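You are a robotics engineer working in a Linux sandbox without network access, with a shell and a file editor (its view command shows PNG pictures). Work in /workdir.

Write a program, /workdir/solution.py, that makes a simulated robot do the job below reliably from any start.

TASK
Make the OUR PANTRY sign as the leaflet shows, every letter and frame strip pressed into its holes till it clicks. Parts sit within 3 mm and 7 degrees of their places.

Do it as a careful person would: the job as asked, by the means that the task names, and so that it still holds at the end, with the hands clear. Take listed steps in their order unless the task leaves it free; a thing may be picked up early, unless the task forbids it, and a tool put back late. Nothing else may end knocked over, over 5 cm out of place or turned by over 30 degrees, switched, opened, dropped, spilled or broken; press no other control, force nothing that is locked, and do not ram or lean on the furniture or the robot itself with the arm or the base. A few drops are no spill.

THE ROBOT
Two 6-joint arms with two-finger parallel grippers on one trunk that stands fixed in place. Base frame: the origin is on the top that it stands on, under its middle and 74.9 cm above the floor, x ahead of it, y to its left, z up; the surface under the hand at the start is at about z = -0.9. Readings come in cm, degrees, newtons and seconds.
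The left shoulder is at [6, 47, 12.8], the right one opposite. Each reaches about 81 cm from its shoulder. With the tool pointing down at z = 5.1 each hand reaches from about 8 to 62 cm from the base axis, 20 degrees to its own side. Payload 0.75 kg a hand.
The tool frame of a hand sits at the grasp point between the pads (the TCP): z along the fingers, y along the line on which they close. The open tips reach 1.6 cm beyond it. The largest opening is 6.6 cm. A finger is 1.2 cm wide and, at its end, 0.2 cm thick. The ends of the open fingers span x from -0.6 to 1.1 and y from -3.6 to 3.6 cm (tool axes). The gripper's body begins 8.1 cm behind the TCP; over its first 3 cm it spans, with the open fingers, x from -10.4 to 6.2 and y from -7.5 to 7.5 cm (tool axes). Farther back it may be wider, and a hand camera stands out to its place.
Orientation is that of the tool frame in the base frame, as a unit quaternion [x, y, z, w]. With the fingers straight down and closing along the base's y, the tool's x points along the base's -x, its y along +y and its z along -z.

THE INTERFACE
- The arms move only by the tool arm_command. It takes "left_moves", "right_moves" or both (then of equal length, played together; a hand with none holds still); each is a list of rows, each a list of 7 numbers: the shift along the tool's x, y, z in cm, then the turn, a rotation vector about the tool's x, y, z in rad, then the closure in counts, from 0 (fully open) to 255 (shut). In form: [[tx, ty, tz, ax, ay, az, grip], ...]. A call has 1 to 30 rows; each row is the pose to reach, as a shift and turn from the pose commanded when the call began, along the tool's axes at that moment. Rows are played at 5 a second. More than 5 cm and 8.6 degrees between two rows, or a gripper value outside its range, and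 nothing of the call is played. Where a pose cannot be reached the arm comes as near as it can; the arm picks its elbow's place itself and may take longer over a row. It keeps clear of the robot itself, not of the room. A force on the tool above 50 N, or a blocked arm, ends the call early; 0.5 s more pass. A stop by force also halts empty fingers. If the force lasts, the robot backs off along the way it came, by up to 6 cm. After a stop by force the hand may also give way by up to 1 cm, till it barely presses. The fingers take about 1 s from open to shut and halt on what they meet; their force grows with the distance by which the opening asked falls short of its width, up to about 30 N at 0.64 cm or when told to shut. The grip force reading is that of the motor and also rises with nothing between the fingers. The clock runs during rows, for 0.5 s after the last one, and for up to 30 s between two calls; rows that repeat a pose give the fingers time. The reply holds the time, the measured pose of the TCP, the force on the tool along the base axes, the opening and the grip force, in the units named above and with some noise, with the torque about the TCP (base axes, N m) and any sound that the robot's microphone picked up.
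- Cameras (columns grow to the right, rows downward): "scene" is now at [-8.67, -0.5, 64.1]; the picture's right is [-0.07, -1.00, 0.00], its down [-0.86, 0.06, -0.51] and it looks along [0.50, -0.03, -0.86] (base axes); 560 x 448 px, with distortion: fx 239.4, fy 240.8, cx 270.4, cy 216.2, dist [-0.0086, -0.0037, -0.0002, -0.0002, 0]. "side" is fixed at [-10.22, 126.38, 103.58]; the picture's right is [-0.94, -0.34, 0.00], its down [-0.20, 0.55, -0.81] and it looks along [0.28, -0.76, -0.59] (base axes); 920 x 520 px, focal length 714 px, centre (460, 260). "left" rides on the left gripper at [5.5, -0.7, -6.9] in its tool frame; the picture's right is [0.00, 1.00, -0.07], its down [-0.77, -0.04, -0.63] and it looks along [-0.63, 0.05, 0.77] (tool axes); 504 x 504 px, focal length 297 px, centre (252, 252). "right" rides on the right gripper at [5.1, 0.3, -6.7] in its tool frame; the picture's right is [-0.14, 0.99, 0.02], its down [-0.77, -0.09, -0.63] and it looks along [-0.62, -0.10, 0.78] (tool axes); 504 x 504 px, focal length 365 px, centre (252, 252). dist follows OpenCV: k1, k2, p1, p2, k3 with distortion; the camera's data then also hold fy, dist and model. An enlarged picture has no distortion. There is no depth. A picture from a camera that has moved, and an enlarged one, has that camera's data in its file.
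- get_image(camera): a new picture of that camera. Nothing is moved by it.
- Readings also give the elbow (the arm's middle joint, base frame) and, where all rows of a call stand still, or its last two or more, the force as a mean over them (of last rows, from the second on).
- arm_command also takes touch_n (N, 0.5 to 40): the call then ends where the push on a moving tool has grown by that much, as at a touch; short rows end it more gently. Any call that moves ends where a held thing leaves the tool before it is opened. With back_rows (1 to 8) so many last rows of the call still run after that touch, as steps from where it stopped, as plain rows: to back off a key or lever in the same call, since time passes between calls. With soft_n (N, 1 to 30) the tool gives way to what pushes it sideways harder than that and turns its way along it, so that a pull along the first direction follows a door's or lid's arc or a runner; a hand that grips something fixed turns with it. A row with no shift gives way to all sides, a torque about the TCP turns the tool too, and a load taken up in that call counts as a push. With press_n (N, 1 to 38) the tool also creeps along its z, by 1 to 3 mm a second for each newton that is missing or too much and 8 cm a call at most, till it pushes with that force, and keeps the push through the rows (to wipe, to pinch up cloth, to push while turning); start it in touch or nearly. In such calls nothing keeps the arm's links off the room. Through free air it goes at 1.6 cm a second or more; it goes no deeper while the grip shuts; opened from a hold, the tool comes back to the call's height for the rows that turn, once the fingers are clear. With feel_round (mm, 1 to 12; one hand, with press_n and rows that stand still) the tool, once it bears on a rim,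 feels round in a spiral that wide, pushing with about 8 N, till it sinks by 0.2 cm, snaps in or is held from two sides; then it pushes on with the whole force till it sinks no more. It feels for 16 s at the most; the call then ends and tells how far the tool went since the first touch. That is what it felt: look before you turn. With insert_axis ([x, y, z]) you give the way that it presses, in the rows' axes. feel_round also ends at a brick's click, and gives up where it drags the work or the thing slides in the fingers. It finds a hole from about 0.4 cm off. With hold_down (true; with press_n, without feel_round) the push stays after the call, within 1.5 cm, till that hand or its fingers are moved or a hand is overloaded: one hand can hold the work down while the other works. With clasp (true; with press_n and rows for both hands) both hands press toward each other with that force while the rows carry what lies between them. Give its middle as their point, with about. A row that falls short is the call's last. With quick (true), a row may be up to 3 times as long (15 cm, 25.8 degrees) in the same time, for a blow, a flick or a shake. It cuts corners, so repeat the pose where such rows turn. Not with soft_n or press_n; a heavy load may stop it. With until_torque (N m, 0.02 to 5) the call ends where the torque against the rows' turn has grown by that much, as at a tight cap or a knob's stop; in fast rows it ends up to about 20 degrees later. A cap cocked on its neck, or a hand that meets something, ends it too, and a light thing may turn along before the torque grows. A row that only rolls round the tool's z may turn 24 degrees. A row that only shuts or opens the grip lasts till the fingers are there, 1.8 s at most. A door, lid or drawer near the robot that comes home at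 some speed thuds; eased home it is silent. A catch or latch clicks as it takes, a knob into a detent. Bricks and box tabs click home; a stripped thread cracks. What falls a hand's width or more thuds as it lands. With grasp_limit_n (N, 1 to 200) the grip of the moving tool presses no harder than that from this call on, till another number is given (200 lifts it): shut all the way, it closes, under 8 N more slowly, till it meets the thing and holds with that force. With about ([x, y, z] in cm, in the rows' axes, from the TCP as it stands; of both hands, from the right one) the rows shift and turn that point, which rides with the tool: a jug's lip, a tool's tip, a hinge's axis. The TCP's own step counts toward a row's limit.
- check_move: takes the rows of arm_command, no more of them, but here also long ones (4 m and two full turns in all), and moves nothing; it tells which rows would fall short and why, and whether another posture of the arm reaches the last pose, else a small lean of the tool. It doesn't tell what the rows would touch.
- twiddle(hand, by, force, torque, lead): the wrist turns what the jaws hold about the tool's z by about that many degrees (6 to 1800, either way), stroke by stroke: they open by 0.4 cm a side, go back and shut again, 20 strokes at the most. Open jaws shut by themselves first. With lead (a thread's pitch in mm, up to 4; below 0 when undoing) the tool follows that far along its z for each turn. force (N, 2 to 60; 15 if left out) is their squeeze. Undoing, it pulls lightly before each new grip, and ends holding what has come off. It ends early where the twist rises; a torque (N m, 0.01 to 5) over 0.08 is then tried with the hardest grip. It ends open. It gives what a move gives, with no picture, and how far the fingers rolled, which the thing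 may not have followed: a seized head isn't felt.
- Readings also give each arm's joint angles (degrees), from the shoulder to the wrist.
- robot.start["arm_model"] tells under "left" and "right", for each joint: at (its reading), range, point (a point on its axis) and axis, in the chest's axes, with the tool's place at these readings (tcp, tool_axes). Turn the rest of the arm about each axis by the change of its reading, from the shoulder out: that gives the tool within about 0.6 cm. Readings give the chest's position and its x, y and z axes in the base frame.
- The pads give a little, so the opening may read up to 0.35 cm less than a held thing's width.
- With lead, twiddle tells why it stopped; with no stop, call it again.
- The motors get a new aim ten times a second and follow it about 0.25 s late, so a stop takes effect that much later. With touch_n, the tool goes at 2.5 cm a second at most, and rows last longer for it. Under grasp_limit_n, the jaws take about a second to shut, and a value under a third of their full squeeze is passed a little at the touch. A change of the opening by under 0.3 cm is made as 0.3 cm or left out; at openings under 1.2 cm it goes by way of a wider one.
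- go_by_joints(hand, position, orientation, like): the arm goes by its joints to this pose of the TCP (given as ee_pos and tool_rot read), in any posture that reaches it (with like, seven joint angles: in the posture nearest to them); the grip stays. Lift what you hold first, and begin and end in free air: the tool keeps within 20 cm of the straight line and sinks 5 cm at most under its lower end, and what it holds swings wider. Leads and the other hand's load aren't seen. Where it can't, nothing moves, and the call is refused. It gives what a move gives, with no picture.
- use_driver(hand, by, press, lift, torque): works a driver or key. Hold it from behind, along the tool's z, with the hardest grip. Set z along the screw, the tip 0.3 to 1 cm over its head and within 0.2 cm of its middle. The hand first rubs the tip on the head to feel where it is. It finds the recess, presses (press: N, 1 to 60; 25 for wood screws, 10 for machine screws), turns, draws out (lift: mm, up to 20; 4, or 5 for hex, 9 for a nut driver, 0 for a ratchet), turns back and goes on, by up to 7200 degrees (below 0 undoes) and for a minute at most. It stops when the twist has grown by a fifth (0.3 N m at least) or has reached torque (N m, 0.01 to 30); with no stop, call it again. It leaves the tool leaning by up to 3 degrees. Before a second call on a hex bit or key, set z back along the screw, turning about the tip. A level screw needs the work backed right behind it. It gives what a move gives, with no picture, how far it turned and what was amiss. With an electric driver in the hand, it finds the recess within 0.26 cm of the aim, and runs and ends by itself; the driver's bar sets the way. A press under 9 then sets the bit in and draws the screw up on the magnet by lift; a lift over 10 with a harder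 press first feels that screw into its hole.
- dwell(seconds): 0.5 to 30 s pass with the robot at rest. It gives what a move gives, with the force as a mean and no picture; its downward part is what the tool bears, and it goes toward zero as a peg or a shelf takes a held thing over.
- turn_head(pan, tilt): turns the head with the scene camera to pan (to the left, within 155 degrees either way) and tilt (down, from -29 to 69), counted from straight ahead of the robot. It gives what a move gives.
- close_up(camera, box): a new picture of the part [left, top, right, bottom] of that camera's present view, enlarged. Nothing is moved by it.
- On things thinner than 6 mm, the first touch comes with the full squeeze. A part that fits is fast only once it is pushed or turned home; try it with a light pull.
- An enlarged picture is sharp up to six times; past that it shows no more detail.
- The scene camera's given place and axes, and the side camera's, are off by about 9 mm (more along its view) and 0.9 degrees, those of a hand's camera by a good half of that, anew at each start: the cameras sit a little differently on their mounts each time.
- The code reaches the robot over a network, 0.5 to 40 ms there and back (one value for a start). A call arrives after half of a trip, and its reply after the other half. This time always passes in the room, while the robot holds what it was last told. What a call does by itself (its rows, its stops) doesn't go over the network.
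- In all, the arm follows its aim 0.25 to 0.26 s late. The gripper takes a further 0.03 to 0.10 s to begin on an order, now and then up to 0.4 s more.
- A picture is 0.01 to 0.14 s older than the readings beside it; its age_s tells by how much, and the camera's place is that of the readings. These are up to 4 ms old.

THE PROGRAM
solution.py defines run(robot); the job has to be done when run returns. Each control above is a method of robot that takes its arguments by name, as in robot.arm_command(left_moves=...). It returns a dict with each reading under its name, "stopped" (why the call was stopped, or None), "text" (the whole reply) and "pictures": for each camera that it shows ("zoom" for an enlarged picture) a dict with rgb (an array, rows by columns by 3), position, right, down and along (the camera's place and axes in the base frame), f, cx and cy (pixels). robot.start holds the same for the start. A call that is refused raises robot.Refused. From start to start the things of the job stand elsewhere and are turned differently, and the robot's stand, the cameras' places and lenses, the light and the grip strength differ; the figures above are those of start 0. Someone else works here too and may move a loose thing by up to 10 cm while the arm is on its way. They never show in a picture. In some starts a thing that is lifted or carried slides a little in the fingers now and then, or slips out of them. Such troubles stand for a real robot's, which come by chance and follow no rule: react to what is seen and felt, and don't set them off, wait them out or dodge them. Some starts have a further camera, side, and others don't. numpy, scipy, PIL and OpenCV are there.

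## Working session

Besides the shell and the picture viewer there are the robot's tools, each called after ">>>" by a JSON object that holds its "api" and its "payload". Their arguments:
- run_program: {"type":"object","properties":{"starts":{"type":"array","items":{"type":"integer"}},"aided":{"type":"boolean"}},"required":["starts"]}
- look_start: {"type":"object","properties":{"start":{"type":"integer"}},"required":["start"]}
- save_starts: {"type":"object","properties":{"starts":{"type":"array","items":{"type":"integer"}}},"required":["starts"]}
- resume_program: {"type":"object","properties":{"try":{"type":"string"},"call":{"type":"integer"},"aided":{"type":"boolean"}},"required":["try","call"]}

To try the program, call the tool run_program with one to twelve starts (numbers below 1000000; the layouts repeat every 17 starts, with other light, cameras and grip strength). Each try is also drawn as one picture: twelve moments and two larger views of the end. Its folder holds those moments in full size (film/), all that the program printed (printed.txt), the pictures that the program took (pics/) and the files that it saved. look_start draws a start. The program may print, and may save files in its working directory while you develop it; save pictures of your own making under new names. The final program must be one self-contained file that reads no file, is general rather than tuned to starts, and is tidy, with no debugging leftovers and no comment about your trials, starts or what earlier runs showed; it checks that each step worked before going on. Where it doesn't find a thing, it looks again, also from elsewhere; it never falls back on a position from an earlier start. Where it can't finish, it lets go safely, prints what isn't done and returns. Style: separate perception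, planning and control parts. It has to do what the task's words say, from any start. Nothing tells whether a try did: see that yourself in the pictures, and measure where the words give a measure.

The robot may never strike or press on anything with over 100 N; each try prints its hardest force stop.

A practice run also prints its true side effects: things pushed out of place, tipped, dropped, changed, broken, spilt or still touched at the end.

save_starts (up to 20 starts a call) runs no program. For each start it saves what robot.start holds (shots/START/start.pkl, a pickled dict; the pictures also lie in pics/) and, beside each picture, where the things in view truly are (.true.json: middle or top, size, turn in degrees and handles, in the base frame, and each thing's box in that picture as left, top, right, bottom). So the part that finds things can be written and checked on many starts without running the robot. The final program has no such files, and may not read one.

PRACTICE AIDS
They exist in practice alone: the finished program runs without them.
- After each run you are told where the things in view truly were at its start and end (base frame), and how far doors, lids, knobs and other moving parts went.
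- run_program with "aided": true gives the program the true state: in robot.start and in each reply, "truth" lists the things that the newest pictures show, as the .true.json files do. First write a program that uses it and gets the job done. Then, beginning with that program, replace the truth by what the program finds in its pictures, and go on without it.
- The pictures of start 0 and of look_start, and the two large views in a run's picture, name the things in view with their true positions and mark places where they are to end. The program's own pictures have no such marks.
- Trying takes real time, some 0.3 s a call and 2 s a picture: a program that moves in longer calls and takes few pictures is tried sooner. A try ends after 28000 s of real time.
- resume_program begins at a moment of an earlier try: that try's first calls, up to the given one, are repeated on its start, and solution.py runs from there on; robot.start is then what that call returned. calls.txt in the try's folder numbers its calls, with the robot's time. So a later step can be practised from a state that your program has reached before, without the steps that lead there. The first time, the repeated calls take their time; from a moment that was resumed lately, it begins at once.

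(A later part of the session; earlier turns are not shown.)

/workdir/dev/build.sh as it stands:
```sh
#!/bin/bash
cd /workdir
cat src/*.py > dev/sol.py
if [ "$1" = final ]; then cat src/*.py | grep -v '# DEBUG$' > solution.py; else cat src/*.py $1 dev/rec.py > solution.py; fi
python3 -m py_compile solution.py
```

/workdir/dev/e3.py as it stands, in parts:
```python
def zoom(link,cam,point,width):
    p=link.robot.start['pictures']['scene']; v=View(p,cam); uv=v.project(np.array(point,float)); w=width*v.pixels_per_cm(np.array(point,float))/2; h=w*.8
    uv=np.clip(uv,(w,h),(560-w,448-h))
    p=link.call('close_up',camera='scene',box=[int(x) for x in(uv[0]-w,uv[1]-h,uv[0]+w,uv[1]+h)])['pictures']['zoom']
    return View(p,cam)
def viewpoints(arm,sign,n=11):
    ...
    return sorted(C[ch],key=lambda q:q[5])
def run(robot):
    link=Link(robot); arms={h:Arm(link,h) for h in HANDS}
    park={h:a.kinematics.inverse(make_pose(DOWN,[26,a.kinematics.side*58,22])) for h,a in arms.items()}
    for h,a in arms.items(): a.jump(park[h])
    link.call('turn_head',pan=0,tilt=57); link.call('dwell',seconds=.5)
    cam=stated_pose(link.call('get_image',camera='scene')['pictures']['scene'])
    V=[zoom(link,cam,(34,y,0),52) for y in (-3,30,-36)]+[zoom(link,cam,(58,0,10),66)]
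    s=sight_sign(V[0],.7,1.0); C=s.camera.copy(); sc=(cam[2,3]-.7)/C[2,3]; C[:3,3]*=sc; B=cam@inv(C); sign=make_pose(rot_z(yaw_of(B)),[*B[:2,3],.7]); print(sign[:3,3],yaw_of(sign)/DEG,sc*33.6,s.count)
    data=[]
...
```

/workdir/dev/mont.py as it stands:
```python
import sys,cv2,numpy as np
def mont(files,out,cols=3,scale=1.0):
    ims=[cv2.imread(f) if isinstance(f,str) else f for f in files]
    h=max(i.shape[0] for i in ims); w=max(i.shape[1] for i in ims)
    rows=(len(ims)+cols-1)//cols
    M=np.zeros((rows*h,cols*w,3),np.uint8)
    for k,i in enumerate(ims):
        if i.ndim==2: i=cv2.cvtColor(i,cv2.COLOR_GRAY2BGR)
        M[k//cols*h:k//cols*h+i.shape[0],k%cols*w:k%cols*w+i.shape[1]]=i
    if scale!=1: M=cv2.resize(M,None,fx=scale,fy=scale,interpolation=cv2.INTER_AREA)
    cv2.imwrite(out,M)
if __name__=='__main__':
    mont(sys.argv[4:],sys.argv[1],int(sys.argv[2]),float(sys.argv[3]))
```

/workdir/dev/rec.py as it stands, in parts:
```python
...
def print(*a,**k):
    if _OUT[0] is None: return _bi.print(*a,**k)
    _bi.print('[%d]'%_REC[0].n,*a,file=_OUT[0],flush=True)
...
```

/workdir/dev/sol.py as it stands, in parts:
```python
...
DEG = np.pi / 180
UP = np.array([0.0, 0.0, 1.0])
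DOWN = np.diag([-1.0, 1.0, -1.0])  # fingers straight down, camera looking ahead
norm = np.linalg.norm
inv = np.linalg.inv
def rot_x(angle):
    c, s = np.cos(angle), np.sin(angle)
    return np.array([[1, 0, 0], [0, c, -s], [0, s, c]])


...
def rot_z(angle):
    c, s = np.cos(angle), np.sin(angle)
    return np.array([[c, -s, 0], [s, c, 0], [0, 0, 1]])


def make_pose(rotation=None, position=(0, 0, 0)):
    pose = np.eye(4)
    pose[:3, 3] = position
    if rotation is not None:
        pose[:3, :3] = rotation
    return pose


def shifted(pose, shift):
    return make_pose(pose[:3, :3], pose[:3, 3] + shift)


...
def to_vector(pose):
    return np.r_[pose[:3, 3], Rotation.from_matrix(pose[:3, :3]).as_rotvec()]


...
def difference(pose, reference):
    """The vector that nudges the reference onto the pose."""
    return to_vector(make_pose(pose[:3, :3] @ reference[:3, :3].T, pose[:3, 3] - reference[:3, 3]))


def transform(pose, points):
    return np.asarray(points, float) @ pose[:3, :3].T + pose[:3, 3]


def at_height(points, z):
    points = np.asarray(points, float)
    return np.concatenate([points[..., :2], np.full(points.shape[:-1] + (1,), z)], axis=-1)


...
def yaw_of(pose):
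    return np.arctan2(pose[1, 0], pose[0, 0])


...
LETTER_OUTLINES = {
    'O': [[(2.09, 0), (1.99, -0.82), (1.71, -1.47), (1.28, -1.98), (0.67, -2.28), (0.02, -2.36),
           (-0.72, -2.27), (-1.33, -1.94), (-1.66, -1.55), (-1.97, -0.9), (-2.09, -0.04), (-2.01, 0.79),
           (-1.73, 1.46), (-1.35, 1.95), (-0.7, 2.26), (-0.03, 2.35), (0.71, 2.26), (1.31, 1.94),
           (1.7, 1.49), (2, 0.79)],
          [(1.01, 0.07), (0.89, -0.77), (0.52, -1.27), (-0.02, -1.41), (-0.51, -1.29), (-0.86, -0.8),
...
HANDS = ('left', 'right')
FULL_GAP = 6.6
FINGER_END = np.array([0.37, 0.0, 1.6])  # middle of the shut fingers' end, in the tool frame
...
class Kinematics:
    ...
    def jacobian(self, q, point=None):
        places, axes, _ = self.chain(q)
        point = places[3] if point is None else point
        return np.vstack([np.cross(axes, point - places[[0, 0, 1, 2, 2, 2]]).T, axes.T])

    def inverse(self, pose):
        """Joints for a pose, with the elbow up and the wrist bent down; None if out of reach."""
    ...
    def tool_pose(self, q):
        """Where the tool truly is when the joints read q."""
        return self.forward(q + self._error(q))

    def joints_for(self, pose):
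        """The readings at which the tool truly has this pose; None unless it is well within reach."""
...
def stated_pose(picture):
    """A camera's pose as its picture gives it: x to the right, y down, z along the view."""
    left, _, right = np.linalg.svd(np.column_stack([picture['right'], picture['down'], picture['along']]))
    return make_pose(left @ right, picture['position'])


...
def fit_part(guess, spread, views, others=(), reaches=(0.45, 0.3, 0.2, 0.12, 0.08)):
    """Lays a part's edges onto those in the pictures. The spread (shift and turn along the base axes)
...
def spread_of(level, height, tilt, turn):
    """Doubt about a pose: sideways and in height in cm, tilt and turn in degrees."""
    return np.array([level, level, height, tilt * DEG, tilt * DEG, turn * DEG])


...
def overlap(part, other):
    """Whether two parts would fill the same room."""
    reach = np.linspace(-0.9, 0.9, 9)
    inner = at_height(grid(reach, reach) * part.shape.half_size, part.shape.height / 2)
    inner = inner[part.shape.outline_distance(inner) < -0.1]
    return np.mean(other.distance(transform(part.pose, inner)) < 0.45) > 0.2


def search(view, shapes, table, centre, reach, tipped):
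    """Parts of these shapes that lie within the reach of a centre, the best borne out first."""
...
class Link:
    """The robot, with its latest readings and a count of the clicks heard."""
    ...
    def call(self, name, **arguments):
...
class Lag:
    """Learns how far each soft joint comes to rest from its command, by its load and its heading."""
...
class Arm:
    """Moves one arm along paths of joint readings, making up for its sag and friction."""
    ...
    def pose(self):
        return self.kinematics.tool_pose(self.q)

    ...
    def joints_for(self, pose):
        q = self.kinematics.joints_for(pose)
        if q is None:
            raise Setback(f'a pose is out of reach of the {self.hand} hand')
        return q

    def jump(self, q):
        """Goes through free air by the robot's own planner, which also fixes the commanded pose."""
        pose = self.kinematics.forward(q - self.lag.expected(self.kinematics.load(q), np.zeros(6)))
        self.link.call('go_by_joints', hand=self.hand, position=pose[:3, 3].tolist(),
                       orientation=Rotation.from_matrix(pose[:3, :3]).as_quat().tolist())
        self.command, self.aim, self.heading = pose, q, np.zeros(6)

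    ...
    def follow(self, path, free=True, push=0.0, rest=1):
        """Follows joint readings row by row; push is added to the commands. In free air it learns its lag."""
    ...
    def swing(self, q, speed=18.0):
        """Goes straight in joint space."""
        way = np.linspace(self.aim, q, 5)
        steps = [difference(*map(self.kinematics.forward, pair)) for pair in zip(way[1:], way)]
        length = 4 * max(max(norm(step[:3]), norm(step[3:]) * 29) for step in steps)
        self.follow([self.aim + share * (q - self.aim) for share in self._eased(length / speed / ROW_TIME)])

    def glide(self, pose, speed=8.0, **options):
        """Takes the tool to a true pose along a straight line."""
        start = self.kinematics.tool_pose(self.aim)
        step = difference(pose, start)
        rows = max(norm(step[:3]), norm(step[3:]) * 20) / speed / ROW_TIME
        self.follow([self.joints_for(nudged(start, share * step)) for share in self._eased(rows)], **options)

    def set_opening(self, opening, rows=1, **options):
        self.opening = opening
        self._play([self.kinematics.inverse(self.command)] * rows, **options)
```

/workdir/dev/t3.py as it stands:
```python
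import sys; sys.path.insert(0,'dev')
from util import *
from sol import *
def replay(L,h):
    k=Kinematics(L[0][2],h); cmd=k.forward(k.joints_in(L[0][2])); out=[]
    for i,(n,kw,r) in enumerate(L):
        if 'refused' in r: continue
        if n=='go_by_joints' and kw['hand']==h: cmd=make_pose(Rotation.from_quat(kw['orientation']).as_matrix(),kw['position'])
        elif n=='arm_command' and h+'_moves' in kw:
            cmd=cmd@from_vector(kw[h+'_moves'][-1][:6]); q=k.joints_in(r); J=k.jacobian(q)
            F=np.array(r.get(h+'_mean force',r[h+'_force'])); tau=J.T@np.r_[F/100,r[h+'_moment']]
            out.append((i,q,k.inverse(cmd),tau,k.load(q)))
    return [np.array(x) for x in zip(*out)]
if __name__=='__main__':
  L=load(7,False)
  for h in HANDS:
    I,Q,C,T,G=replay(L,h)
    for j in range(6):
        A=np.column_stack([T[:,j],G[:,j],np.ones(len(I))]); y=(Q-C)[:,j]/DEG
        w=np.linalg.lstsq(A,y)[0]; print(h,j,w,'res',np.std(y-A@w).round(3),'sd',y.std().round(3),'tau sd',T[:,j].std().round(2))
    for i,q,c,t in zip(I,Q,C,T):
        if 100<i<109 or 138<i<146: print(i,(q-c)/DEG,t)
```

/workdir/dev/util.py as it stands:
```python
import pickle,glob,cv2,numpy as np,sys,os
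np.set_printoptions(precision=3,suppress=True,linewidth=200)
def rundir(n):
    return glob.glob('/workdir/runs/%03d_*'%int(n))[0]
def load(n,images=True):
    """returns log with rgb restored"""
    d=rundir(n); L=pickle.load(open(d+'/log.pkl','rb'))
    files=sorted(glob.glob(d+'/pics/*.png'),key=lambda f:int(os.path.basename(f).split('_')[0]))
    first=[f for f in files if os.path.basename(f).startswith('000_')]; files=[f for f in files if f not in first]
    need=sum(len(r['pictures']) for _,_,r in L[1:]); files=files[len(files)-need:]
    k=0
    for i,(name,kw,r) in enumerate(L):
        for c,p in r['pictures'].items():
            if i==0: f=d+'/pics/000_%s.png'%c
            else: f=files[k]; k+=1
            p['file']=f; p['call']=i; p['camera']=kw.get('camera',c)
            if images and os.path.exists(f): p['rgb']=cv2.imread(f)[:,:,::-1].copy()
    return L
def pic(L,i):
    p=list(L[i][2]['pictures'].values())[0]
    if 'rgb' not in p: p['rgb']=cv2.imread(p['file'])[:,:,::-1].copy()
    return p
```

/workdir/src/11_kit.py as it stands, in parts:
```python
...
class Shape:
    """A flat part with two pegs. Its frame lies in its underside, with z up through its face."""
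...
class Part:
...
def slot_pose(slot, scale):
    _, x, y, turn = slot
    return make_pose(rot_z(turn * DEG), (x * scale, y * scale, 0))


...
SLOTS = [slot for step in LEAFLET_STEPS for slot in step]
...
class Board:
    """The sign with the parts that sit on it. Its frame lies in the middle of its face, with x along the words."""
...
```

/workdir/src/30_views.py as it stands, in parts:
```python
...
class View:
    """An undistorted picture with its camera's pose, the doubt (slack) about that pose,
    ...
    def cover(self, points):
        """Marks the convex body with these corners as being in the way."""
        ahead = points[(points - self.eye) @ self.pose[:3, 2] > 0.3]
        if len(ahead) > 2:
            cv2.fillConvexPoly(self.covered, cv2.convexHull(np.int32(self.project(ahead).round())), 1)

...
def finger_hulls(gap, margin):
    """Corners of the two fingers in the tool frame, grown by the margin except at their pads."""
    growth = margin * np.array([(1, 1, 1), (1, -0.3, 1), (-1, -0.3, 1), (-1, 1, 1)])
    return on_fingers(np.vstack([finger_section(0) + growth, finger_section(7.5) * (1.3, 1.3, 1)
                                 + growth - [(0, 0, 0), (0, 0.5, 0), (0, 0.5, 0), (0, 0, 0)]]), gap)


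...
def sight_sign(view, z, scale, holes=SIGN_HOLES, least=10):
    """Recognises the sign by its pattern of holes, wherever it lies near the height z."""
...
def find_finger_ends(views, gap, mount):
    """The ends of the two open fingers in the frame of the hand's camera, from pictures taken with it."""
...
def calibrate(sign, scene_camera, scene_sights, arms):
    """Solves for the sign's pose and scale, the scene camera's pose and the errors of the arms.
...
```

View /workdir/dev/a.jpg

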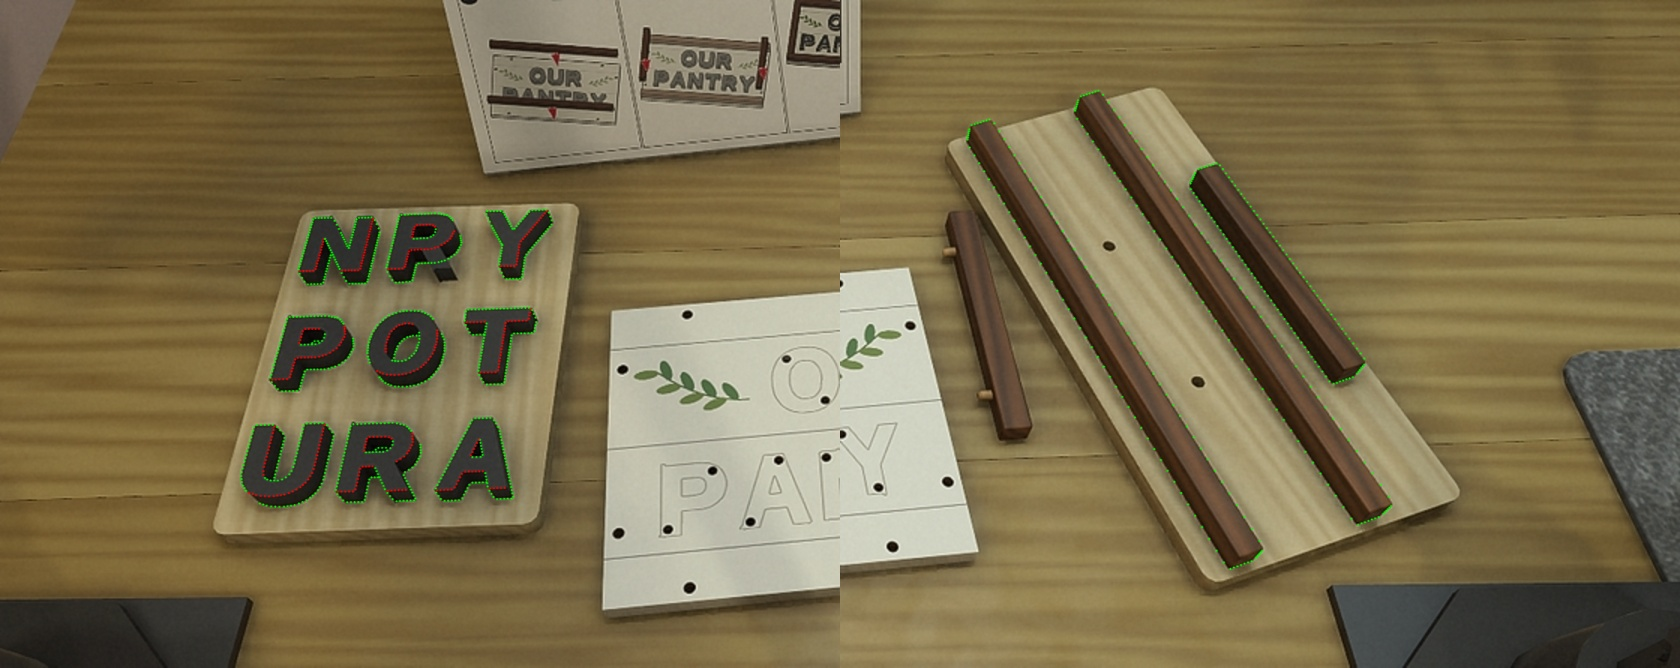

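```bash
cd /workdir && python3 - <<'E'
s=open('dev/e3.py').read()
head=s[:s.index('def run(')]
open('dev/ecommon.py','w').write(head+'''
COMPL=np.array([.15,.15,.2,.6,.6,.6])*DEG/100
def setup(robot,hands=HANDS,n=9):
    link=Link(robot); arms={h:Arm(link,h) for h in HANDS}
    for h,a in arms.items(): a.park=a.kinematics.inverse(make_pose(DOWN,[26,a.kinematics.side*58,22])); a.jump(a.park)
    link.call('turn_head',pan=0,tilt=57); link.call('dwell',seconds=.5)
    cam=stated_pose(link.call('get_image',camera='scene')['pictures']['scene'])
    s=sight_sign(zoom(link,cam,(34,-3,0),52),.7,1.0); C=s.camera.copy(); sc=(cam[2,3]-.7)/C[2,3]; C[:3,3]*=sc; B=cam@inv(C); sign=make_pose(rot_z(yaw_of(B)),[*B[:2,3],.7])
    data=[]
    for h in hands:
        a=arms[h]; k=a.kinematics; S=[];W=[]
        for q in viewpoints(a,sign,n):
            a.swing(q); p=link.call('get_image',camera=h)['pictures'][h]; v=View(p,stated_pose(p)); W.append(v)
            g=sight_sign(v,sign[2,3],sc); qq=k.inverse(v.stated@inv(k.stated_mount))
            if g: S.append((qq,g))
        data.append((k,S,find_finger_ends(W,FULL_GAP,k.stated_mount))); a.swing(a.park)
    sign,scale,cam,rms=calibrate(sign,cam,[s],data); print('CAL',sign[:3,3],yaw_of(sign)/DEG,scale*33.6,rms)
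    import pickle; pickle.dump((sign,scale,cam,{h:np.r_[a.kinematics.offsets,a.kinematics.give,to_vector(inv(a.kinematics.stated_mount)@a.kinematics.mount)] for h,a in arms.items()}),open('cal.pkl','wb'))
    return link,arms,sign,scale,cam
def look(a):
    k=a.kinematics; p=a.link.call('get_image',camera=a.hand)['pictures'][a.hand]; tool=k.tool_pose(k.inverse(stated_pose(p)@inv(k.stated_mount))); v=View(p,tool@k.mount,.02)
    for hull in finger_hulls(a.gap+.1,.12): v.cover(transform(tool,hull))
    return v,tool
''')
E
cat > dev/e4.py <<'E'
def run(robot):
    link,arms,sign,sc,cam=setup(robot,['left']); a=arms['left']; k=a.kinematics
    table=sign[2,3]-1.3*sc; board=Part(Board(sc),sign)
    z=zoom(link,cam,(32,30,0),30); S=[Shape(x,sc) for x in LETTER_OUTLINES]; K=[]
    for p in search(z,S,table,(32,30),13,0):
        if not any(overlap(p,o) for o in K) and p.score>.6: K.append(p); print(p.shape.kind,p.score,p.middle)
    for kind,(cx,cy,turn,w),offs in (('U',(0,.3,-90,4.08),[(0,0)]),('N',(0,0,-90,3.86),[(.45,0),(.35,0),(.27,0),(.2,0),(.1,0)]),('O',(0,0,0,4.7),[(0,.4),(0,.3),(0,.22),(0,.15),(0,0)]),('T',(-.1,0,0,4.63),[(0,0)])):
        p=[x for x in K if x.shape.kind==kind][0]; K.remove(p); slot=[s for s in SLOTS if s[0]==kind][0]
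        G=make_pose(rot_z(turn*DEG)@rot_x(np.pi),(cx*sc,cy*sc,.35))@make_pose(position=-FINGER_END)
        a.opening=w*sc+.9; a.swing(a.joints_for(shifted(p.pose@G,UP*7))); v,_=look(a)
        p6=fit_part(p,spread_of(1,1,10,10),[z,v],K); p2=fit_part(p,spread_of(1,.05,.3,10),[v],K); print(kind,'6dof',p6.score,difference(p6.pose,p.pose),p6.pose[2,:],'flat',p2.score,difference(p2.pose,p.pose))
        p.pose=make_pose(rot_z(yaw_of(p2.pose)),at_height(p6.pose[:3,3],table+1.4*sc)); T=p.pose@G
        a.glide(shifted(T,UP*1.5)); a.glide(T,3); print('at grasp',difference(a.pose,T),a.force)
        a.set_opening(0.,2,grasp_limit_n=200); print('closed',a.gap,link.readings['left_finger_force'],difference(a.pose,T),a.force); held=inv(a.pose)@p.pose
        for h in (.3,.6,1.,1.5): a.glide(shifted(T,UP*h),2,free=False,rest=2); print('lift',h,difference(a.pose,T),a.force)
        a.glide(shifted(T,UP*4)); v,tool=look(a); f=fit_part(Part(p.shape,tool@held),spread_of(.3,.2,4,5),[v]); print('inhand',f.score,to_vector(inv(tool@held)@f.pose)*[1,1,1,57,57,57],a.gap); held=inv(tool)@f.pose
        goal=board.pose@slot_pose(slot,sc); goal=min((goal@s for s in p.shape.symmetries),key=lambda g:norm(difference(g,p.pose)[3:]))
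        a.glide(shifted(goal@inv(held),UP*4),15)
        for off in offs:
            a.glide(shifted(goal@inv(held),UP*3),5); v,tool=look(a); f=fit_part(Part(p.shape,tool@held),spread_of(.3,.2,4,5),[v]); print('inhand',f.score,to_vector(inv(tool@held)@f.pose)*[1,1,1,57,57,57],a.gap); held=inv(tool)@f.pose
            b=fit_part(board,spread_of(.5,.05,.1,2),[v],[f]); print('board',b.score,difference(b.pose,board.pose)*[1,1,1,57,57,57]); goal=b.pose@inv(board.pose)@goal; board=b
            T=shifted(goal@inv(held),(*off,0)); c=link.clicks
            for h in (1.4,1.1,.9,.7,.5,.3):
                a.glide(shifted(T,UP*h),3,free=h>1,rest=2); print('down',off,h,difference(a.pose@held,goal)*[1,1,1,57,57,57],a.force)
            if difference(a.pose,T)[2]<.62: break
        zoom(link,cam,goal[:3,3],14); look(a)
        for F in (5,10,15,20,25,30,35,40):
            h=difference(a.pose,T)[2]; push=COMPL*(k.jacobian(a.q,goal[:3,3])[2]*-F)
            a.follow([a.joints_for(shifted(T,UP*(h-.1)))],free=False,push=push,rest=3); print('press',F,difference(a.pose@held,goal)*[1,1,1,57,57,57],a.force,a.gap)
            if link.clicks>c and F>=25: break
        v,tool=look(a); f=fit_part(Part(p.shape,tool@held),spread_of(.3,.3,4,5),[v]); print('inhand',f.score,to_vector(inv(tool@held)@f.pose)*[1,1,1,57,57,57])
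        a.follow([a.aim],free=False); a.set_opening(w*sc+.9); a.glide(shifted(T,UP*8),free=False); v,tool=look(a)
        b=fit_part(board,spread_of(.5,.05,.1,2),[v],[f]); f=fit_part(Part(p.shape,goal),spread_of(.3,.5,6,5),[v,zoom(link,cam,goal[:3,3],14)]); print('board',b.score,difference(b.pose,board.pose),'seated',f.score,to_vector(inv(b.pose@inv(board.pose)@goal)@f.pose)*[1,1,1,57,57,57]); board=b
        board.shape.seated[slot]=Part(p.shape,slot_pose(slot,sc))
        print([t for t in link.readings['truth'] if t['name'].startswith((kind.lower()+'-','sign'))])
    a.swing(a.park); zoom(link,cam,sign[:3,3],36)
E
dev/build.sh "dev/ecommon.py dev/e4.py"
```

```text
(no output)
```

>>> {"api": "run_program", "payload": {"starts": [8], "aided": true}}

```text
start 8: the program ran to its end; ended at 315 s after 218 calls; force stops 0; side effects: none; picture: runs/008_start8/film.png
truly, at the start (base frame, cm): sign board middle [27.0, 0.8, 0.0], turned -85.0 degrees; o-shaped letter middle [32.2, 30.2, 1.0], turned 92.0 degrees; u-shaped letter middle [24.2, 35.5, 1.0], turned -88.0 degrees; r-shaped letter middle [39.9, 30.4, 1.0], turned -88.0 degrees; p-shaped letter middle [31.9, 35.8, 1.0], turned -89.0 degrees; a-shaped letter middle [24.6, 24.4, 1.0], turned -88.0 degrees; n-shaped letter middle [39.7, 36.0, 1.0], turned 92.0 degrees; t-shaped letter middle [32.3, 24.7, 1.0], turned -88.0 degrees; r-shaped letter middle [24.4, 29.9, 1.0], turned -88.0 degrees; y-shaped letter middle [40.0, 24.9, 1.0], turned -88.0 degrees; long frame strip middle [33.5, -25.9, 1.2], turned -162.0 degrees; long frame strip middle [36.1, -33.8, 1.2], turned -162.0 degrees; short frame strip middle [34.6, -19.1, 0.1], turned 94.0 degrees; short frame strip middle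 [37.4, -37.8, 1.2], turned 108.0 degrees; letter board middle [32.1, 30.2, 0.0], turned -88.0 degrees; pantry sign leaflet middle [59.6, 9.0, 12.6], turned -83.0 degrees
truly, at the end (base frame, cm): sign board middle [26.8, 1.3, 0.0], turned -84.0 degrees; o-shaped letter middle [30.0, 6.4, 0.9], turned 96.0 degrees; u-shaped letter middle [30.4, 1.7, 0.9], turned -85.0 degrees; r-shaped letter middle [39.9, 30.4, 1.0], turned -88.0 degrees; p-shaped letter middle [32.0, 35.7, 1.0], turned -88.0 degrees; a-shaped letter middle [24.6, 24.4, 1.0], turned -88.0 degrees; n-shaped letter middle [23.0, 3.3, 0.9], turned 96.0 degrees; t-shaped letter middle [23.5, -1.4, 0.9], turned -84.0 degrees; r-shaped letter middle [24.4, 29.9, 1.0], turned -88.0 degrees; y-shaped letter middle [40.0, 24.9, 1.0], turned -88.0 degrees; long frame strip middle [33.5, -25.9, 1.2], turned -162.0 degrees; long frame strip middle [36.1, -33.8, 1.2], turned -162.0 degrees; short frame strip middle [34.6, -19.1, 0.1], turned 94.0 degrees; short frame strip middle [37.4, -37.8, 1.2], turned 108.0 degrees; striped tea towel middle [12.1, -78.5, 1.8], its own corners [[23.3, -85.2, 0.9], [12.0, -73.0, 0.0], [15.9, -72.5, 1.0], [4.1, -89.8, 0.0]], 29% lying open; frame board middle [35.4, -31.8, 0.0], turned -72.0 degrees
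```

```bash
cd /workdir && cat runs/008*/log.txt | cut -c1-250
```

```text
[6] 1512 candidates
[29] CAL [26.58  0.88  0.63] -84.28221144858959 33.29761890993147 0.8028779329096039
[30] Y 1.0 [39.38 25.09  1.45]
[30] O 0.9555555555555556 [31.52 30.41  1.34]
[30] U 0.9519230769230769 [23.52 35.64  1.39]
[30] T 0.9404761904761905 [31.62 24.91  1.43]
[30] P 0.8705882352941177 [31.18 35.89  1.38]
[30] N 0.8620689655172413 [39.03 36.32  1.34]
[30] A 0.8586956521739131 [23.9  24.48  1.43]
[30] P 0.8292682926829268 [39.28 30.81  1.32]
[30] R 0.7924528301886793 [23.7  30.04  1.43]
[32] U 6dof 0.9142857142857143 [ 0.04 -0.08  0.07 -0.    0.    0.  ] [-0.    0.    1.    0.77] flat 0.8867924528301887 [ 0.07 -0.1   0.05 -0.    0.    0.  ]
[34] at grasp [ 0.01  0.06  0.03  0.   -0.   -0.  ] [ 0.1 -1.   2.7]
[35] closed 3.9 32.7 [-0.1  -0.02  0.   -0.    0.   -0.  ] [-0.19  0.04  4.4 ]
[36] lift 0.3 [-0.08 -0.02  0.41 -0.   -0.   -0.  ] [ 1.52 -0.83 -3.31]
[37] lift 0.6 [-0.13  0.02  0.56 -0.    0.   -0.  ] [ 0.14 -0.17 -4.23]
[38] lift 1.0 [-0.18  0.04  0.88 -0.   -0.   -0.  ] [ 0.36 -0.35 -4.43]
[39] lift 1.5 [-0.24  0.08  1.4  -0.   -0.   -0.  ] [ 0.59 -0.32 -4.36]
[41] inhand 0.9634146341463414 [ 0.05 -0.1   0.02 -0.04  0.09 -0.1 ] 3.9
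[44] inhand 0.9878048780487805 [ 0.   -0.   -0.   -0.07 -0.07  0.03] 3.9
[44] board 1.0 [ 0.05 -0.03 -0.   -0.    0.02  0.01]
[45] down (0, 0) 1.4 [-0.06 -0.12  1.45 -0.01  0.18 -0.32] [ 0.42 -0.31  1.91]
[46] down (0, 0) 1.1 [-0.07 -0.04  1.16  0.07  0.2  -0.31] [-0.14  0.05  2.04]
[47] down (0, 0) 0.9 [-0.08 -0.04  1.02  0.01  0.18 -0.31] [ 0.59 -0.78  2.09]
[48] down (0, 0) 0.7 [-0.09 -0.02  0.74  0.05  0.18 -0.31] [ 0.38 -0.91  2.13]
[49] down (0, 0) 0.5 [-0.06  0.04  0.49  0.22  0.17 -0.36] [-0.07  0.53  1.59]
[50] down (0, 0) 0.3 [-0.01 -0.02  0.39  0.09  0.07 -0.36] [ 0.47 -0.65  1.93]
[53] press 5 [-0.06  0.04  0.12  0.08  0.08 -0.37] [-0.91  1.57  8.61] 3.9
[54] press 10 [-0.01 -0.02  0.1  -0.12 -0.01 -0.24] [ 0.89 -1.78 15.56] 3.9
[55] press 15 [-0.01 -0.02  0.1  -0.23 -0.07 -0.19] [ 1.56 -2.08 19.05] 3.9
[56] press 20 [-0.02 -0.    0.09 -0.21 -0.08 -0.46] [-1.86  3.69 20.07] 3.9
[57]    !! ['heard: snap'] None
[57] press 25 [-0.02  0.   -0.02 -0.17 -0.12 -0.37] [ 1.84 -3.34 24.56] 3.9
[58] press 30 [-0.01 -0.   -0.03 -0.2  -0.13 -0.37] [-0.77  1.16 26.4 ] 3.9
[59] press 35 [-0.01 -0.   -0.04 -0.2  -0.13 -0.37] [ 1.12 -1.55 30.2 ] 3.9
[60] press 40 [-0.03 -0.01 -0.13 -0.18 -0.24 -0.36] [ 0.48 -0.86 29.67] 3.9
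[61] inhand 0.8395061728395061 [ 0.02 -0.01  0.08  0.44 -0.37  0.  ]
[66] board 1.0 [-0.01 -0.01  0.07  0.   -0.    0.  ] seated 0.9047619047619048 [-0.03 -0.02  0.   -0.06  0.83 -0.21]
[66] [{'name': 'sign board', 'centre': [27.0, 0.8, 0.0], 'size': [33.3, 19.8, 1.3], 'yaw': -85.0, 'tilt': 0, 'foot_top_z': [-0.7, 0.6]}, {'name': 'u-shaped letter', 'centre': [30.6, 1.1, 0.9], 'size': [4.0, 4.6, 2.2], 'yaw': -85.0, 'tilt': 0, 'foot_t
[69] N 6dof 0.8389830508474576 [-0.03 -0.1   0.09  0.    0.    0.  ] [ 0.   -0.    1.    0.74] flat 0.8083333333333333 [-0.03 -0.12  0.07 -0.    0.    0.01]
[71] at grasp [-0.01 -0.14 -0.01  0.    0.    0.  ] [0.1 0.7 1.4]
[72] closed 3.69 32.7 [-0.05 -0.16 -0.08 -0.   -0.    0.  ] [ 0.99 -0.33  3.95]
[73] lift 0.3 [ 0.03 -0.17  0.32 -0.   -0.    0.  ] [ 0.37  0.25 -4.22]
[74] lift 0.6 [ 0.05 -0.18  0.67 -0.   -0.   -0.  ] [ 0.31 -0.2  -3.97]
[75] lift 1.0 [ 0.07 -0.19  1.07 -0.   -0.   -0.  ] [ 0.32 -0.03 -4.2 ]
[76] lift 1.5 [ 0.14 -0.21  1.58 -0.   -0.   -0.  ] [ 0.   -0.04 -3.62]
[78] inhand 0.84375 [-0.1  -0.    0.02  0.68 -0.19  0.52] 3.69
[81] inhand 0.96875 [-0.    0.   -0.    0.1  -0.01 -0.01] 3.69
[81] board 0.9696969696969697 [-0.06  0.16 -0.1   0.05 -0.03  0.01]
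[82] down (0.45, 0) 1.4 [ 0.42 -0.02  1.45  0.05  0.06 -0.24] [-0.04 -0.95  2.2 ]
[83] down (0.45, 0) 1.1 [ 0.46  0.07  1.15  0.06 -0.12  0.25] [ 0.17 -0.73  1.85]
[84] down (0.45, 0) 0.9 [ 0.46  0.07  0.97  0.02 -0.13  0.25] [ 0.53 -0.69  2.28]
[85] down (0.45, 0) 0.7 [ 0.47  0.06  0.77  0.08 -0.12  0.2 ] [ 0.02 -0.19  2.94]
[86] down (0.45, 0) 0.5 [ 0.48  0.05  0.76  0.04 -0.14  0.2 ] [-0.21  1.98  6.22]
[87] down (0.45, 0) 0.3 [ 0.51  0.03  0.74 -0.01 -0.24  0.17] [-0.22  0.29 13.38]
[89] inhand 0.9583333333333334 [-0.    0.01 -0.    0.51  0.   -0.14] 3.69
[89] board 0.9393939393939394 [-0.   -0.06 -0.01  0.01 -0.    0.01]
[90] down (0.35, 0) 1.4 [ 0.23  0.16  1.21 -0.02  0.17 -0.06] [ 0.36 -1.36  1.95]
[91] down (0.35, 0) 1.1 [ 0.19  0.23  0.9   0.34  0.3  -0.06] [-1.21  3.8   0.91]
[92] down (0.35, 0) 0.9 [ 0.19  0.18  0.76  0.31  0.3  -0.07] [-1.72  3.55  1.29]
[93] down (0.35, 0) 0.7 [ 0.21  0.15  0.76  0.22  0.28 -0.17] [-1.66  4.68  6.07]
[94] down (0.35, 0) 0.5 [0.27 0.07 0.74 0.02 0.14 0.34] [-2.05  3.91  8.32]
[95] down (0.35, 0) 0.3 [ 0.28  0.04  0.73 -0.04  0.1   0.28] [-2.07  4.21  8.55]
[97] inhand 0.96875 [ 0.   -0.    0.    0.   -0.03 -0.04] 3.69
[97] board 0.9710144927536232 [ 0.02  0.04  0.01  0.02  0.   -0.  ]
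[98] down (0.27, 0) 1.4 [ 0.2  -0.11  1.55 -0.09 -0.26 -0.24] [ 0.52 -0.75  2.08]
[99] down (0.27, 0) 1.1 [ 0.42  0.04  1.1  -0.03 -0.23  0.08] [ 0.22 -0.91  2.39]
[100] down (0.27, 0) 0.9 [ 0.4   0.1   0.85  0.08 -0.17  0.09] [0.03 0.31 1.61]
[101] down (0.27, 0) 0.7 [ 0.43  0.05  0.75 -0.   -0.19  0.09] [-0.04 -0.22  3.05]
[102] down (0.27, 0) 0.5 [ 0.45  0.01  0.74 -0.1  -0.27  0.03] [-0.52  2.    7.19]
[103] down (0.27, 0) 0.3 [ 0.45 -0.02  0.71 -0.18 -0.27  0.35] [-0.37  0.3   9.78]
[105] inhand 0.9583333333333334 [-0.    0.01  0.01  0.38  0.11 -0.06] 3.69
[105] board 0.9402985074626866 [-0.01 -0.01 -0.01  0.01  0.   -0.01]
[106] down (0.2, 0) 1.4 [ 0.22 -0.03  1.46 -0.23  0.16 -0.03] [-0.01 -0.6   1.74]
[107] down (0.2, 0) 1.1 [ 0.36  0.1   0.99  0.33 -0.04  0.44] [-0.16  0.51  2.06]
[108] down (0.2, 0) 0.9 [ 0.36  0.05  0.86  0.26 -0.04  0.43] [0.07 0.07 1.58]
[109] down (0.2, 0) 0.7 [ 0.37  0.05  0.78  0.2  -0.1   0.41] [ 0.09 -0.47  3.4 ]
[110] down (0.2, 0) 0.5 [ 0.37  0.05  0.76  0.15 -0.11  0.41] [-0.95  2.52  6.95]
[111] down (0.2, 0) 0.3 [ 0.41 -0.02  0.72  0.   -0.22  0.45] [-1.07  1.51 11.62]
[113] inhand 0.9583333333333334 [-0.    0.    0.01  0.46 -0.04 -0.07] 3.69
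[113] board 0.9295774647887324 [ 0.02  0.01 -0.   -0.   -0.   -0.02]
[114] down (0.1, 0) 1.4 [ 0.19  0.01  1.4  -0.07  0.02  0.26] [ 0.38 -0.86  2.4 ]
[115] down (0.1, 0) 1.1 [0.1  0.08 0.98 0.03 0.05 0.25] [ 0.   -0.59  1.76]
[116] down (0.1, 0) 0.9 [ 0.11  0.03  0.84 -0.03  0.02  0.19] [ 0.52 -0.53  2.37]
[117] down (0.1, 0) 0.7 [ 0.09  0.01  0.67 -0.02  0.04  0.17] [-0.2  -0.54  2.52]
[118] down (0.1, 0) 0.5 [0.04 0.04 0.42 0.04 0.06 0.14] [-0.15  0.36  2.17]
[119] down (0.1, 0) 0.3 [ 0.06 -0.    0.23  0.01  0.05  0.14] [-0.06 -0.13  1.93]
[122] press 5 [ 0.04  0.    0.07 -0.03  0.05  0.12] [ 0.48 -1.26  8.67] 3.69
[123] press 10 [ 0.06 -0.02  0.05 -0.08 -0.24 -0.02] [-0.47  0.86 14.47] 3.69
[124] press 15 [ 0.06 -0.02  0.04 -0.07 -0.24 -0.02] [-0.25  1.27 16.75] 3.69
[125]    !! ['heard: snap'] None
[125] press 20 [ 0.    0.01 -0.08  0.04 -0.08  0.02] [ 0.67 -2.36 18.39] 3.69
[126] press 25 [ 0.    0.01 -0.08  0.04 -0.08  0.02] [ 0.36 -1.71 22.79] 3.69
[127] press 30 [ 0.    0.01 -0.09  0.05 -0.08  0.02] [ 0.41 -2.11 28.29] 3.69
[128] press 35 [ 0.02  0.01 -0.16 -0.07 -0.14  0.01] [ 1.2  -4.24 30.  ] 3.69
[129] press 40 [ 0.03  0.   -0.21 -0.11 -0.21 -0.02] [ 1.65 -4.7  34.93] 3.69
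[130] inhand 0.9578947368421052 [ 0.   -0.    0.15  0.64 -0.05  0.21]
[135] board 1.0 [-0.02 -0.01  0.   -0.   -0.    0.  ] seated 0.4895397489539749 [ 0.03  0.01 -0.1  -1.77 -0.31  0.08]
[135] [{'name': 'sign board', 'centre': [27.0, 0.8, 0.0], 'size': [33.3, 19.8, 1.3], 'yaw': -85.0, 'tilt': 0, 'foot_top_z': [-0.7, 0.6]}, {'name': 'n-shaped letter', 'centre': [23.2, 2.8, 0.9], 'size': [3.8, 4.6, 2.2], 'yaw': 95.0, 'tilt': 0, 'foot_t
[137] O 6dof 0.918918918918919 [-0.02 -0.1   0.11 -0.    0.   -0.  ] [-0.01 -0.    1.    0.75] flat 0.8947368421052632 [-0.01 -0.12  0.07 -0.    0.   -0.01]
[139] at grasp [ 0.01  0.12  0.05  0.01  0.   -0.  ] [ 0.8 -0.8  2.2]
[140] closed 4.5 32.6 [-0.02  0.12 -0.02  0.01 -0.   -0.01] [ 0.39 -0.54  6.14]
[141] lift 0.3 [ 0.04  0.06  0.35  0.01 -0.   -0.01] [ 0.14  0.28 -3.91]
[142] lift 0.6 [ 0.06  0.07  0.72  0.01 -0.   -0.01] [ 0.56 -0.19 -3.87]
[143] lift 1.0 [ 0.02  0.03  1.05  0.01 -0.   -0.01] [ 0.72 -0.39 -4.03]
[144] lift 1.5 [ 0.03  0.03  1.57  0.01 -0.   -0.01] [ 0.79 -0.42 -3.71]
[146] inhand 0.8533333333333334 [ 0.04  0.03 -0.03 -0.11  0.32 -0.23] 4.5
[149] inhand 0.8181818181818182 [ 0.01  0.   -0.    0.41  0.16 -0.61] 4.5
[149] board 1.0 [ 0.02 -0.07  0.01 -0.05  0.02 -0.01]
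[150] down (0, 0.4) 1.4 [ 0.04  0.36  1.44 -0.02 -0.05 -0.02] [ 0.18 -0.79  2.55]
[151] down (0, 0.4) 1.1 [ 0.09  0.4   1.11 -0.05 -0.01  0.12] [ 0.19 -0.46  2.05]
[152] down (0, 0.4) 0.9 [ 0.06  0.43  0.91 -0.01 -0.01  0.09] [ 0.29 -1.13  2.02]
[153] down (0, 0.4) 0.7 [ 0.09  0.37  0.79 -0.11 -0.04  0.11] [ 0.51 -0.47  2.1 ]
[154] down (0, 0.4) 0.5 [ 0.11  0.34  0.79 -0.17 -0.09  0.1 ] [-0.56  0.69  6.58]
[155] down (0, 0.4) 0.3 [ 0.16  0.3   0.76 -0.28 -0.19  0.1 ] [-0.29  0.75  9.26]
[157] inhand 0.9090909090909091 [ 0.01  0.    0.01  0.24  0.1  -0.14] 4.47
[157] board 1.0 [ 0.02  0.    0.03 -0.02 -0.01 -0.  ]
[158] down (0, 0.3) 1.4 [-0.04  0.32  1.39  0.07  0.16 -0.03] [ 0.25 -0.71  2.08]
[159] down (0, 0.3) 1.1 [ 0.    0.28  1.16  0.07  0.15 -0.02] [-0.19 -0.18  1.79]
[160] down (0, 0.3) 0.9 [ 0.04  0.25  1.03  0.02  0.12 -0.01] [ 0.09 -0.87  2.11]
[161] down (0, 0.3) 0.7 [ 0.05  0.17  0.79 -0.03  0.12 -0.02] [ 0.42 -0.85  2.01]
[162] down (0, 0.3) 0.5 [ 0.06  0.15  0.71 -0.08  0.08  0.03] [ 0.64 -2.65  8.67]
[163] down (0, 0.3) 0.3 [ 0.02  0.04  0.49 -0.21 -0.21 -0.15] [ 0.   -1.79  2.98]
[166] press 5 [ 0.01  0.02  0.5  -0.36 -0.01  0.04] [ 2.35 -4.56 -1.47] 4.47
[167] press 10 [ 0.01  0.02  0.5  -0.36 -0.01  0.04] [ 2.24 -5.   -0.19] 4.47
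[168] press 15 [-0.1   0.16  0.29 -0.12  0.05 -0.02] [ 3.   -6.08  1.25] 4.47
[169]    !! ['heard: snap'] None
[169] press 20 [-0.15  0.32 -0.07  0.1   0.03  0.18] [ 0.66 -2.82 14.81] 4.47
[170] press 25 [-0.15  0.32 -0.08  0.11  0.03  0.27] [ 0.59 -1.97 23.7 ] 4.47
[171] press 30 [-0.16  0.32 -0.1   0.05  0.03  0.37] [-0.15 -0.5  25.24] 4.47
[172] press 35 [-0.16  0.32 -0.25 -0.06 -0.04  0.89] [ 0.79 -3.28 27.73] 4.47
[173] press 40 [-0.16  0.35 -0.32 -0.04 -0.03  0.9 ] [-0.68  0.56 30.58] 4.47
[174] inhand 0.6756756756756757 [ 0.05 -0.01  0.32 -0.77 -1.23  0.94]
[179] board 0.9506172839506173 [-0.13  0.28  0.   -0.    0.    0.01] seated 0.8697916666666666 [ 0.02  0.02  0.03  0.41 -0.43  0.03]
[179] [{'name': 'sign board', 'centre': [26.9, 1.1, 0.0], 'size': [33.3, 19.8, 1.3], 'yaw': -84.0, 'tilt': 0, 'foot_top_z': [-0.7, 0.6]}, {'name': 'o-shaped letter', 'centre': [30.0, 6.2, 0.9], 'size': [4.1, 4.6, 2.2], 'yaw': 96.0, 'tilt': 0, 'foot_t
[182] T 6dof 0.9583333333333334 [ 0.08 -0.    0.01  0.    0.01  0.  ] [-0.01 -0.    1.    0.75] flat 0.9880952380952381 [ 0.09 -0.01  0.02  0.    0.    0.  ]
[184] at grasp [ 0.06  0.04  0.01  0.   -0.    0.  ] [0.3 0.7 2.6]
[185] closed 4.5 32.8 [ 0.01  0.04 -0.01  0.    0.    0.  ] [-0.33  0.23  4.82]
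[186] lift 0.3 [ 0.07 -0.03  0.34 -0.   -0.    0.  ] [ 0.47 -0.69 -4.08]
[187] lift 0.6 [ 0.1  -0.    0.62 -0.    0.    0.  ] [ 0.1  -0.53 -3.83]
[188] lift 1.0 [ 0.08  0.    1.01 -0.    0.    0.  ] [ 0.18 -0.62 -3.6 ]
[189] lift 1.5 [ 0.11 -0.02  1.46 -0.    0.    0.  ] [ 0.16 -0.67 -3.72]
[191] inhand 0.9365079365079365 [-0.04  0.03 -0.01 -0.63  0.42  0.37] 4.5
[194] inhand 0.9032258064516129 [ 0.05 -0.03  0.13 -0.71 -0.43  0.07] 4.5
[194] board 0.9137931034482759 [ 0.04  0.08 -0.04  0.1  -0.07  0.1 ]
[195] down (0, 0) 1.4 [ 0.11 -0.12  1.37  0.08 -0.07  0.05] [ 0.52 -0.88  1.8 ]
[196] down (0, 0) 1.1 [-0.02 -0.01  1.05  0.21 -0.04  0.04] [ 0.89 -0.99  2.18]
[197] down (0, 0) 0.9 [-0.01 -0.03  1.    0.1  -0.06  0.04] [ 0.45 -0.96  2.03]
[198] down (0, 0) 0.7 [-0.05 -0.08  0.81  0.02 -0.15  0.03] [ 0.83 -0.63  2.17]
[199] down (0, 0) 0.5 [-0.04 -0.05  0.6  -0.06 -0.19  0.16] [0.15 0.5  2.07]
[200] down (0, 0) 0.3 [-0.04 -0.02  0.49 -0.05 -0.21  0.14] [ 0.46 -1.98  2.57]
[203] press 5 [-0.06 -0.03  0.5  -0.02 -0.3   0.21] [ 0.35  0.26 -1.95] 4.5
[204] press 10 [-0.06 -0.01  0.5  -0.02 -0.17  0.16] [ 1.15 -1.03 -1.3 ] 4.5
[205] press 15 [-0.08  0.05  0.41  0.07 -0.07  0.16] [ 2.14 -5.8   1.74] 4.5
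[206] press 20 [-0.14  0.19  0.15  0.32 -0.03  0.09] [ 1.69 -3.82 17.78] 4.5
[207]    !! ['heard: snap'] None
[207] press 25 [-0.11  0.17  0.03  0.2  -0.02  0.01] [ 1.56 -2.3  20.83] 4.5
[208] press 30 [-0.11  0.18 -0.1   0.03 -0.07 -0.12] [ 2.33 -5.56 27.82] 4.5
[209] press 35 [-0.1   0.17 -0.13  0.   -0.15 -0.15] [ 0.95 -2.01 27.57] 4.5
[210] press 40 [-0.08  0.2  -0.16  0.02 -0.13 -0.19] [ 1.8  -3.68 33.82] 4.5
[211] inhand 0.8524590163934426 [ 0.02 -0.    0.16 -0.38 -0.89  0.  ]
[216] board 0.9491978609625669 [-0.1   0.19  0.08 -0.   -0.   -0.  ] seated 0.7647058823529411 [ 0.   -0.03  0.02 -0.45  0.06  0.06]
[216] [{'name': 'sign board', 'centre': [26.8, 1.3, 0.0], 'size': [33.3, 19.8, 1.3], 'yaw': -84.0, 'tilt': 0, 'foot_top_z': [-0.7, 0.6]}, {'name': 't-shaped letter', 'centre': [23.5, -1.4, 0.9], 'size': [4.0, 4.6, 2.2], 'yaw': -84.0, 'tilt': 0, 'foot
```

```bash
cd /workdir
cat > dev/t5.py <<'E'
import sys; sys.path.insert(0,'dev')
from util import *
from mont import mont
L=load(int(sys.argv[1]),False)
mont([pic(L,int(i))['rgb'][:,:,::-1] for i in sys.argv[4:]],'dev/a.jpg',int(sys.argv[2]),float(sys.argv[3]))
E
python3 dev/t5.py 8 3 0.85 32 44 149 194 216 218
```

```text
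(no output)
```

View /workdir/dev/a.jpg

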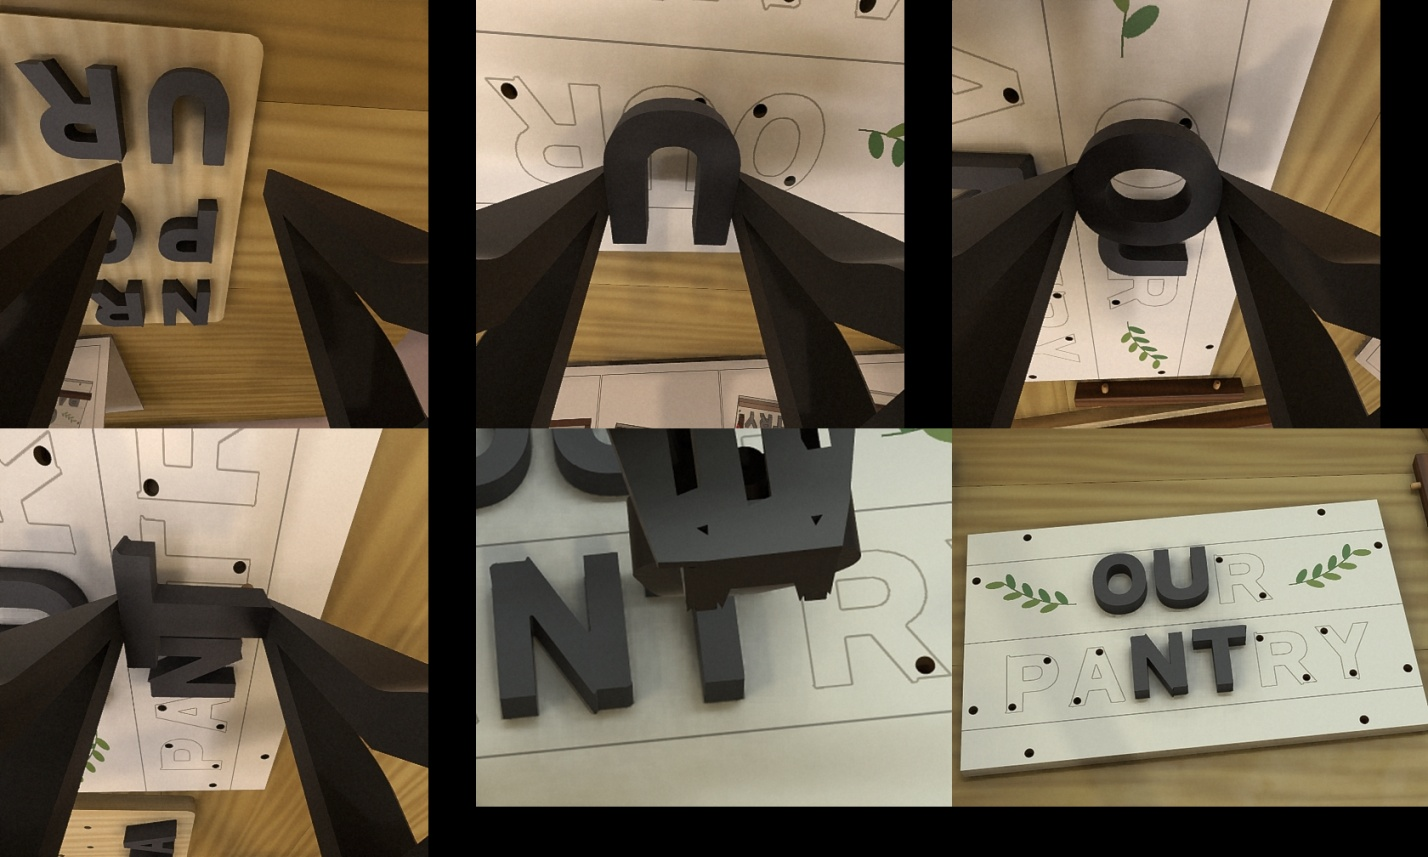

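```bash
cd /workdir && cat > dev/t6.py <<'E'
import sys; sys.path.insert(0,'dev')
from t3 import *
ims=[]
for n,h in((8,'left'),(7,'left'),(7,'right')):
    L=load(n,False); I,Q,C,T,G=replay(L,h); row=[]
    fz=np.array([L[i][2][h+'_force'][2] for i in I])
    for j in range(6):
        im=np.full((300,250,3),255,np.uint8); d=np.diff(Q[:,j])/DEG; e=((Q-C)[:,j]/DEG-Lag.SAG[j]/DEG*G[:,j])[1:]; sy=[300,100,150,300,300,300][j]
        for g in np.arange(-1.5,1.6,.1 if sy==300 else .25): cv2.line(im,(0,int(150-g*sy)),(250,int(150-g*sy)),(225,225,225) if abs(g)>.01 else (0,0,0))
        f=lambda x:125+np.arcsinh(x/.05)*15
        for g in (-10,-1,-.1,0,.1,1,10): cv2.line(im,(int(f(g)),0),(int(f(g)),300),(225,225,225))
        for x,y,F in zip(d,e,fz[1:]):
            if F<3.5: cv2.circle(im,(int(f(x)),int(150-y*sy)),2,(200,0,0),-1)
        cv2.rectangle(im,(0,0),(249,299),(0,0,0)); row.append(im)
    ims.append(np.hstack(row))
cv2.imwrite('dev/a.png',np.vstack(ims))
E
python3 dev/t6.py; python3 - <<'E'
import json,glob
for s in range(20):
    seen={}
    for f in glob.glob(f'/workdir/shots/{s}/pics/*.true.json'):
        d=json.load(open(f)); d=d if isinstance(d,list) else d.get('things',d)
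        for t in d:
            if any(w in t['name'] for w in('letter','strip','sign','frame board')): continue
            c=t.get('centre') or t.get('middle') or t.get('top')
            if c and abs(c[1])<80 and c[0]<75 and 'size' in t: seen[t['name']]=(round(c[0]),round(c[1]),[round(x) for x in t['size']])
    print(s,seen)
E
```

```text
0 {}
1 {}
2 {}
3 {}
4 {}
5 {}
6 {}
7 {}
8 {}
9 {}
10 {}
11 {}
12 {}
13 {}
14 {}
15 {}
16 {}
17 {}
18 {}
19 {}
```

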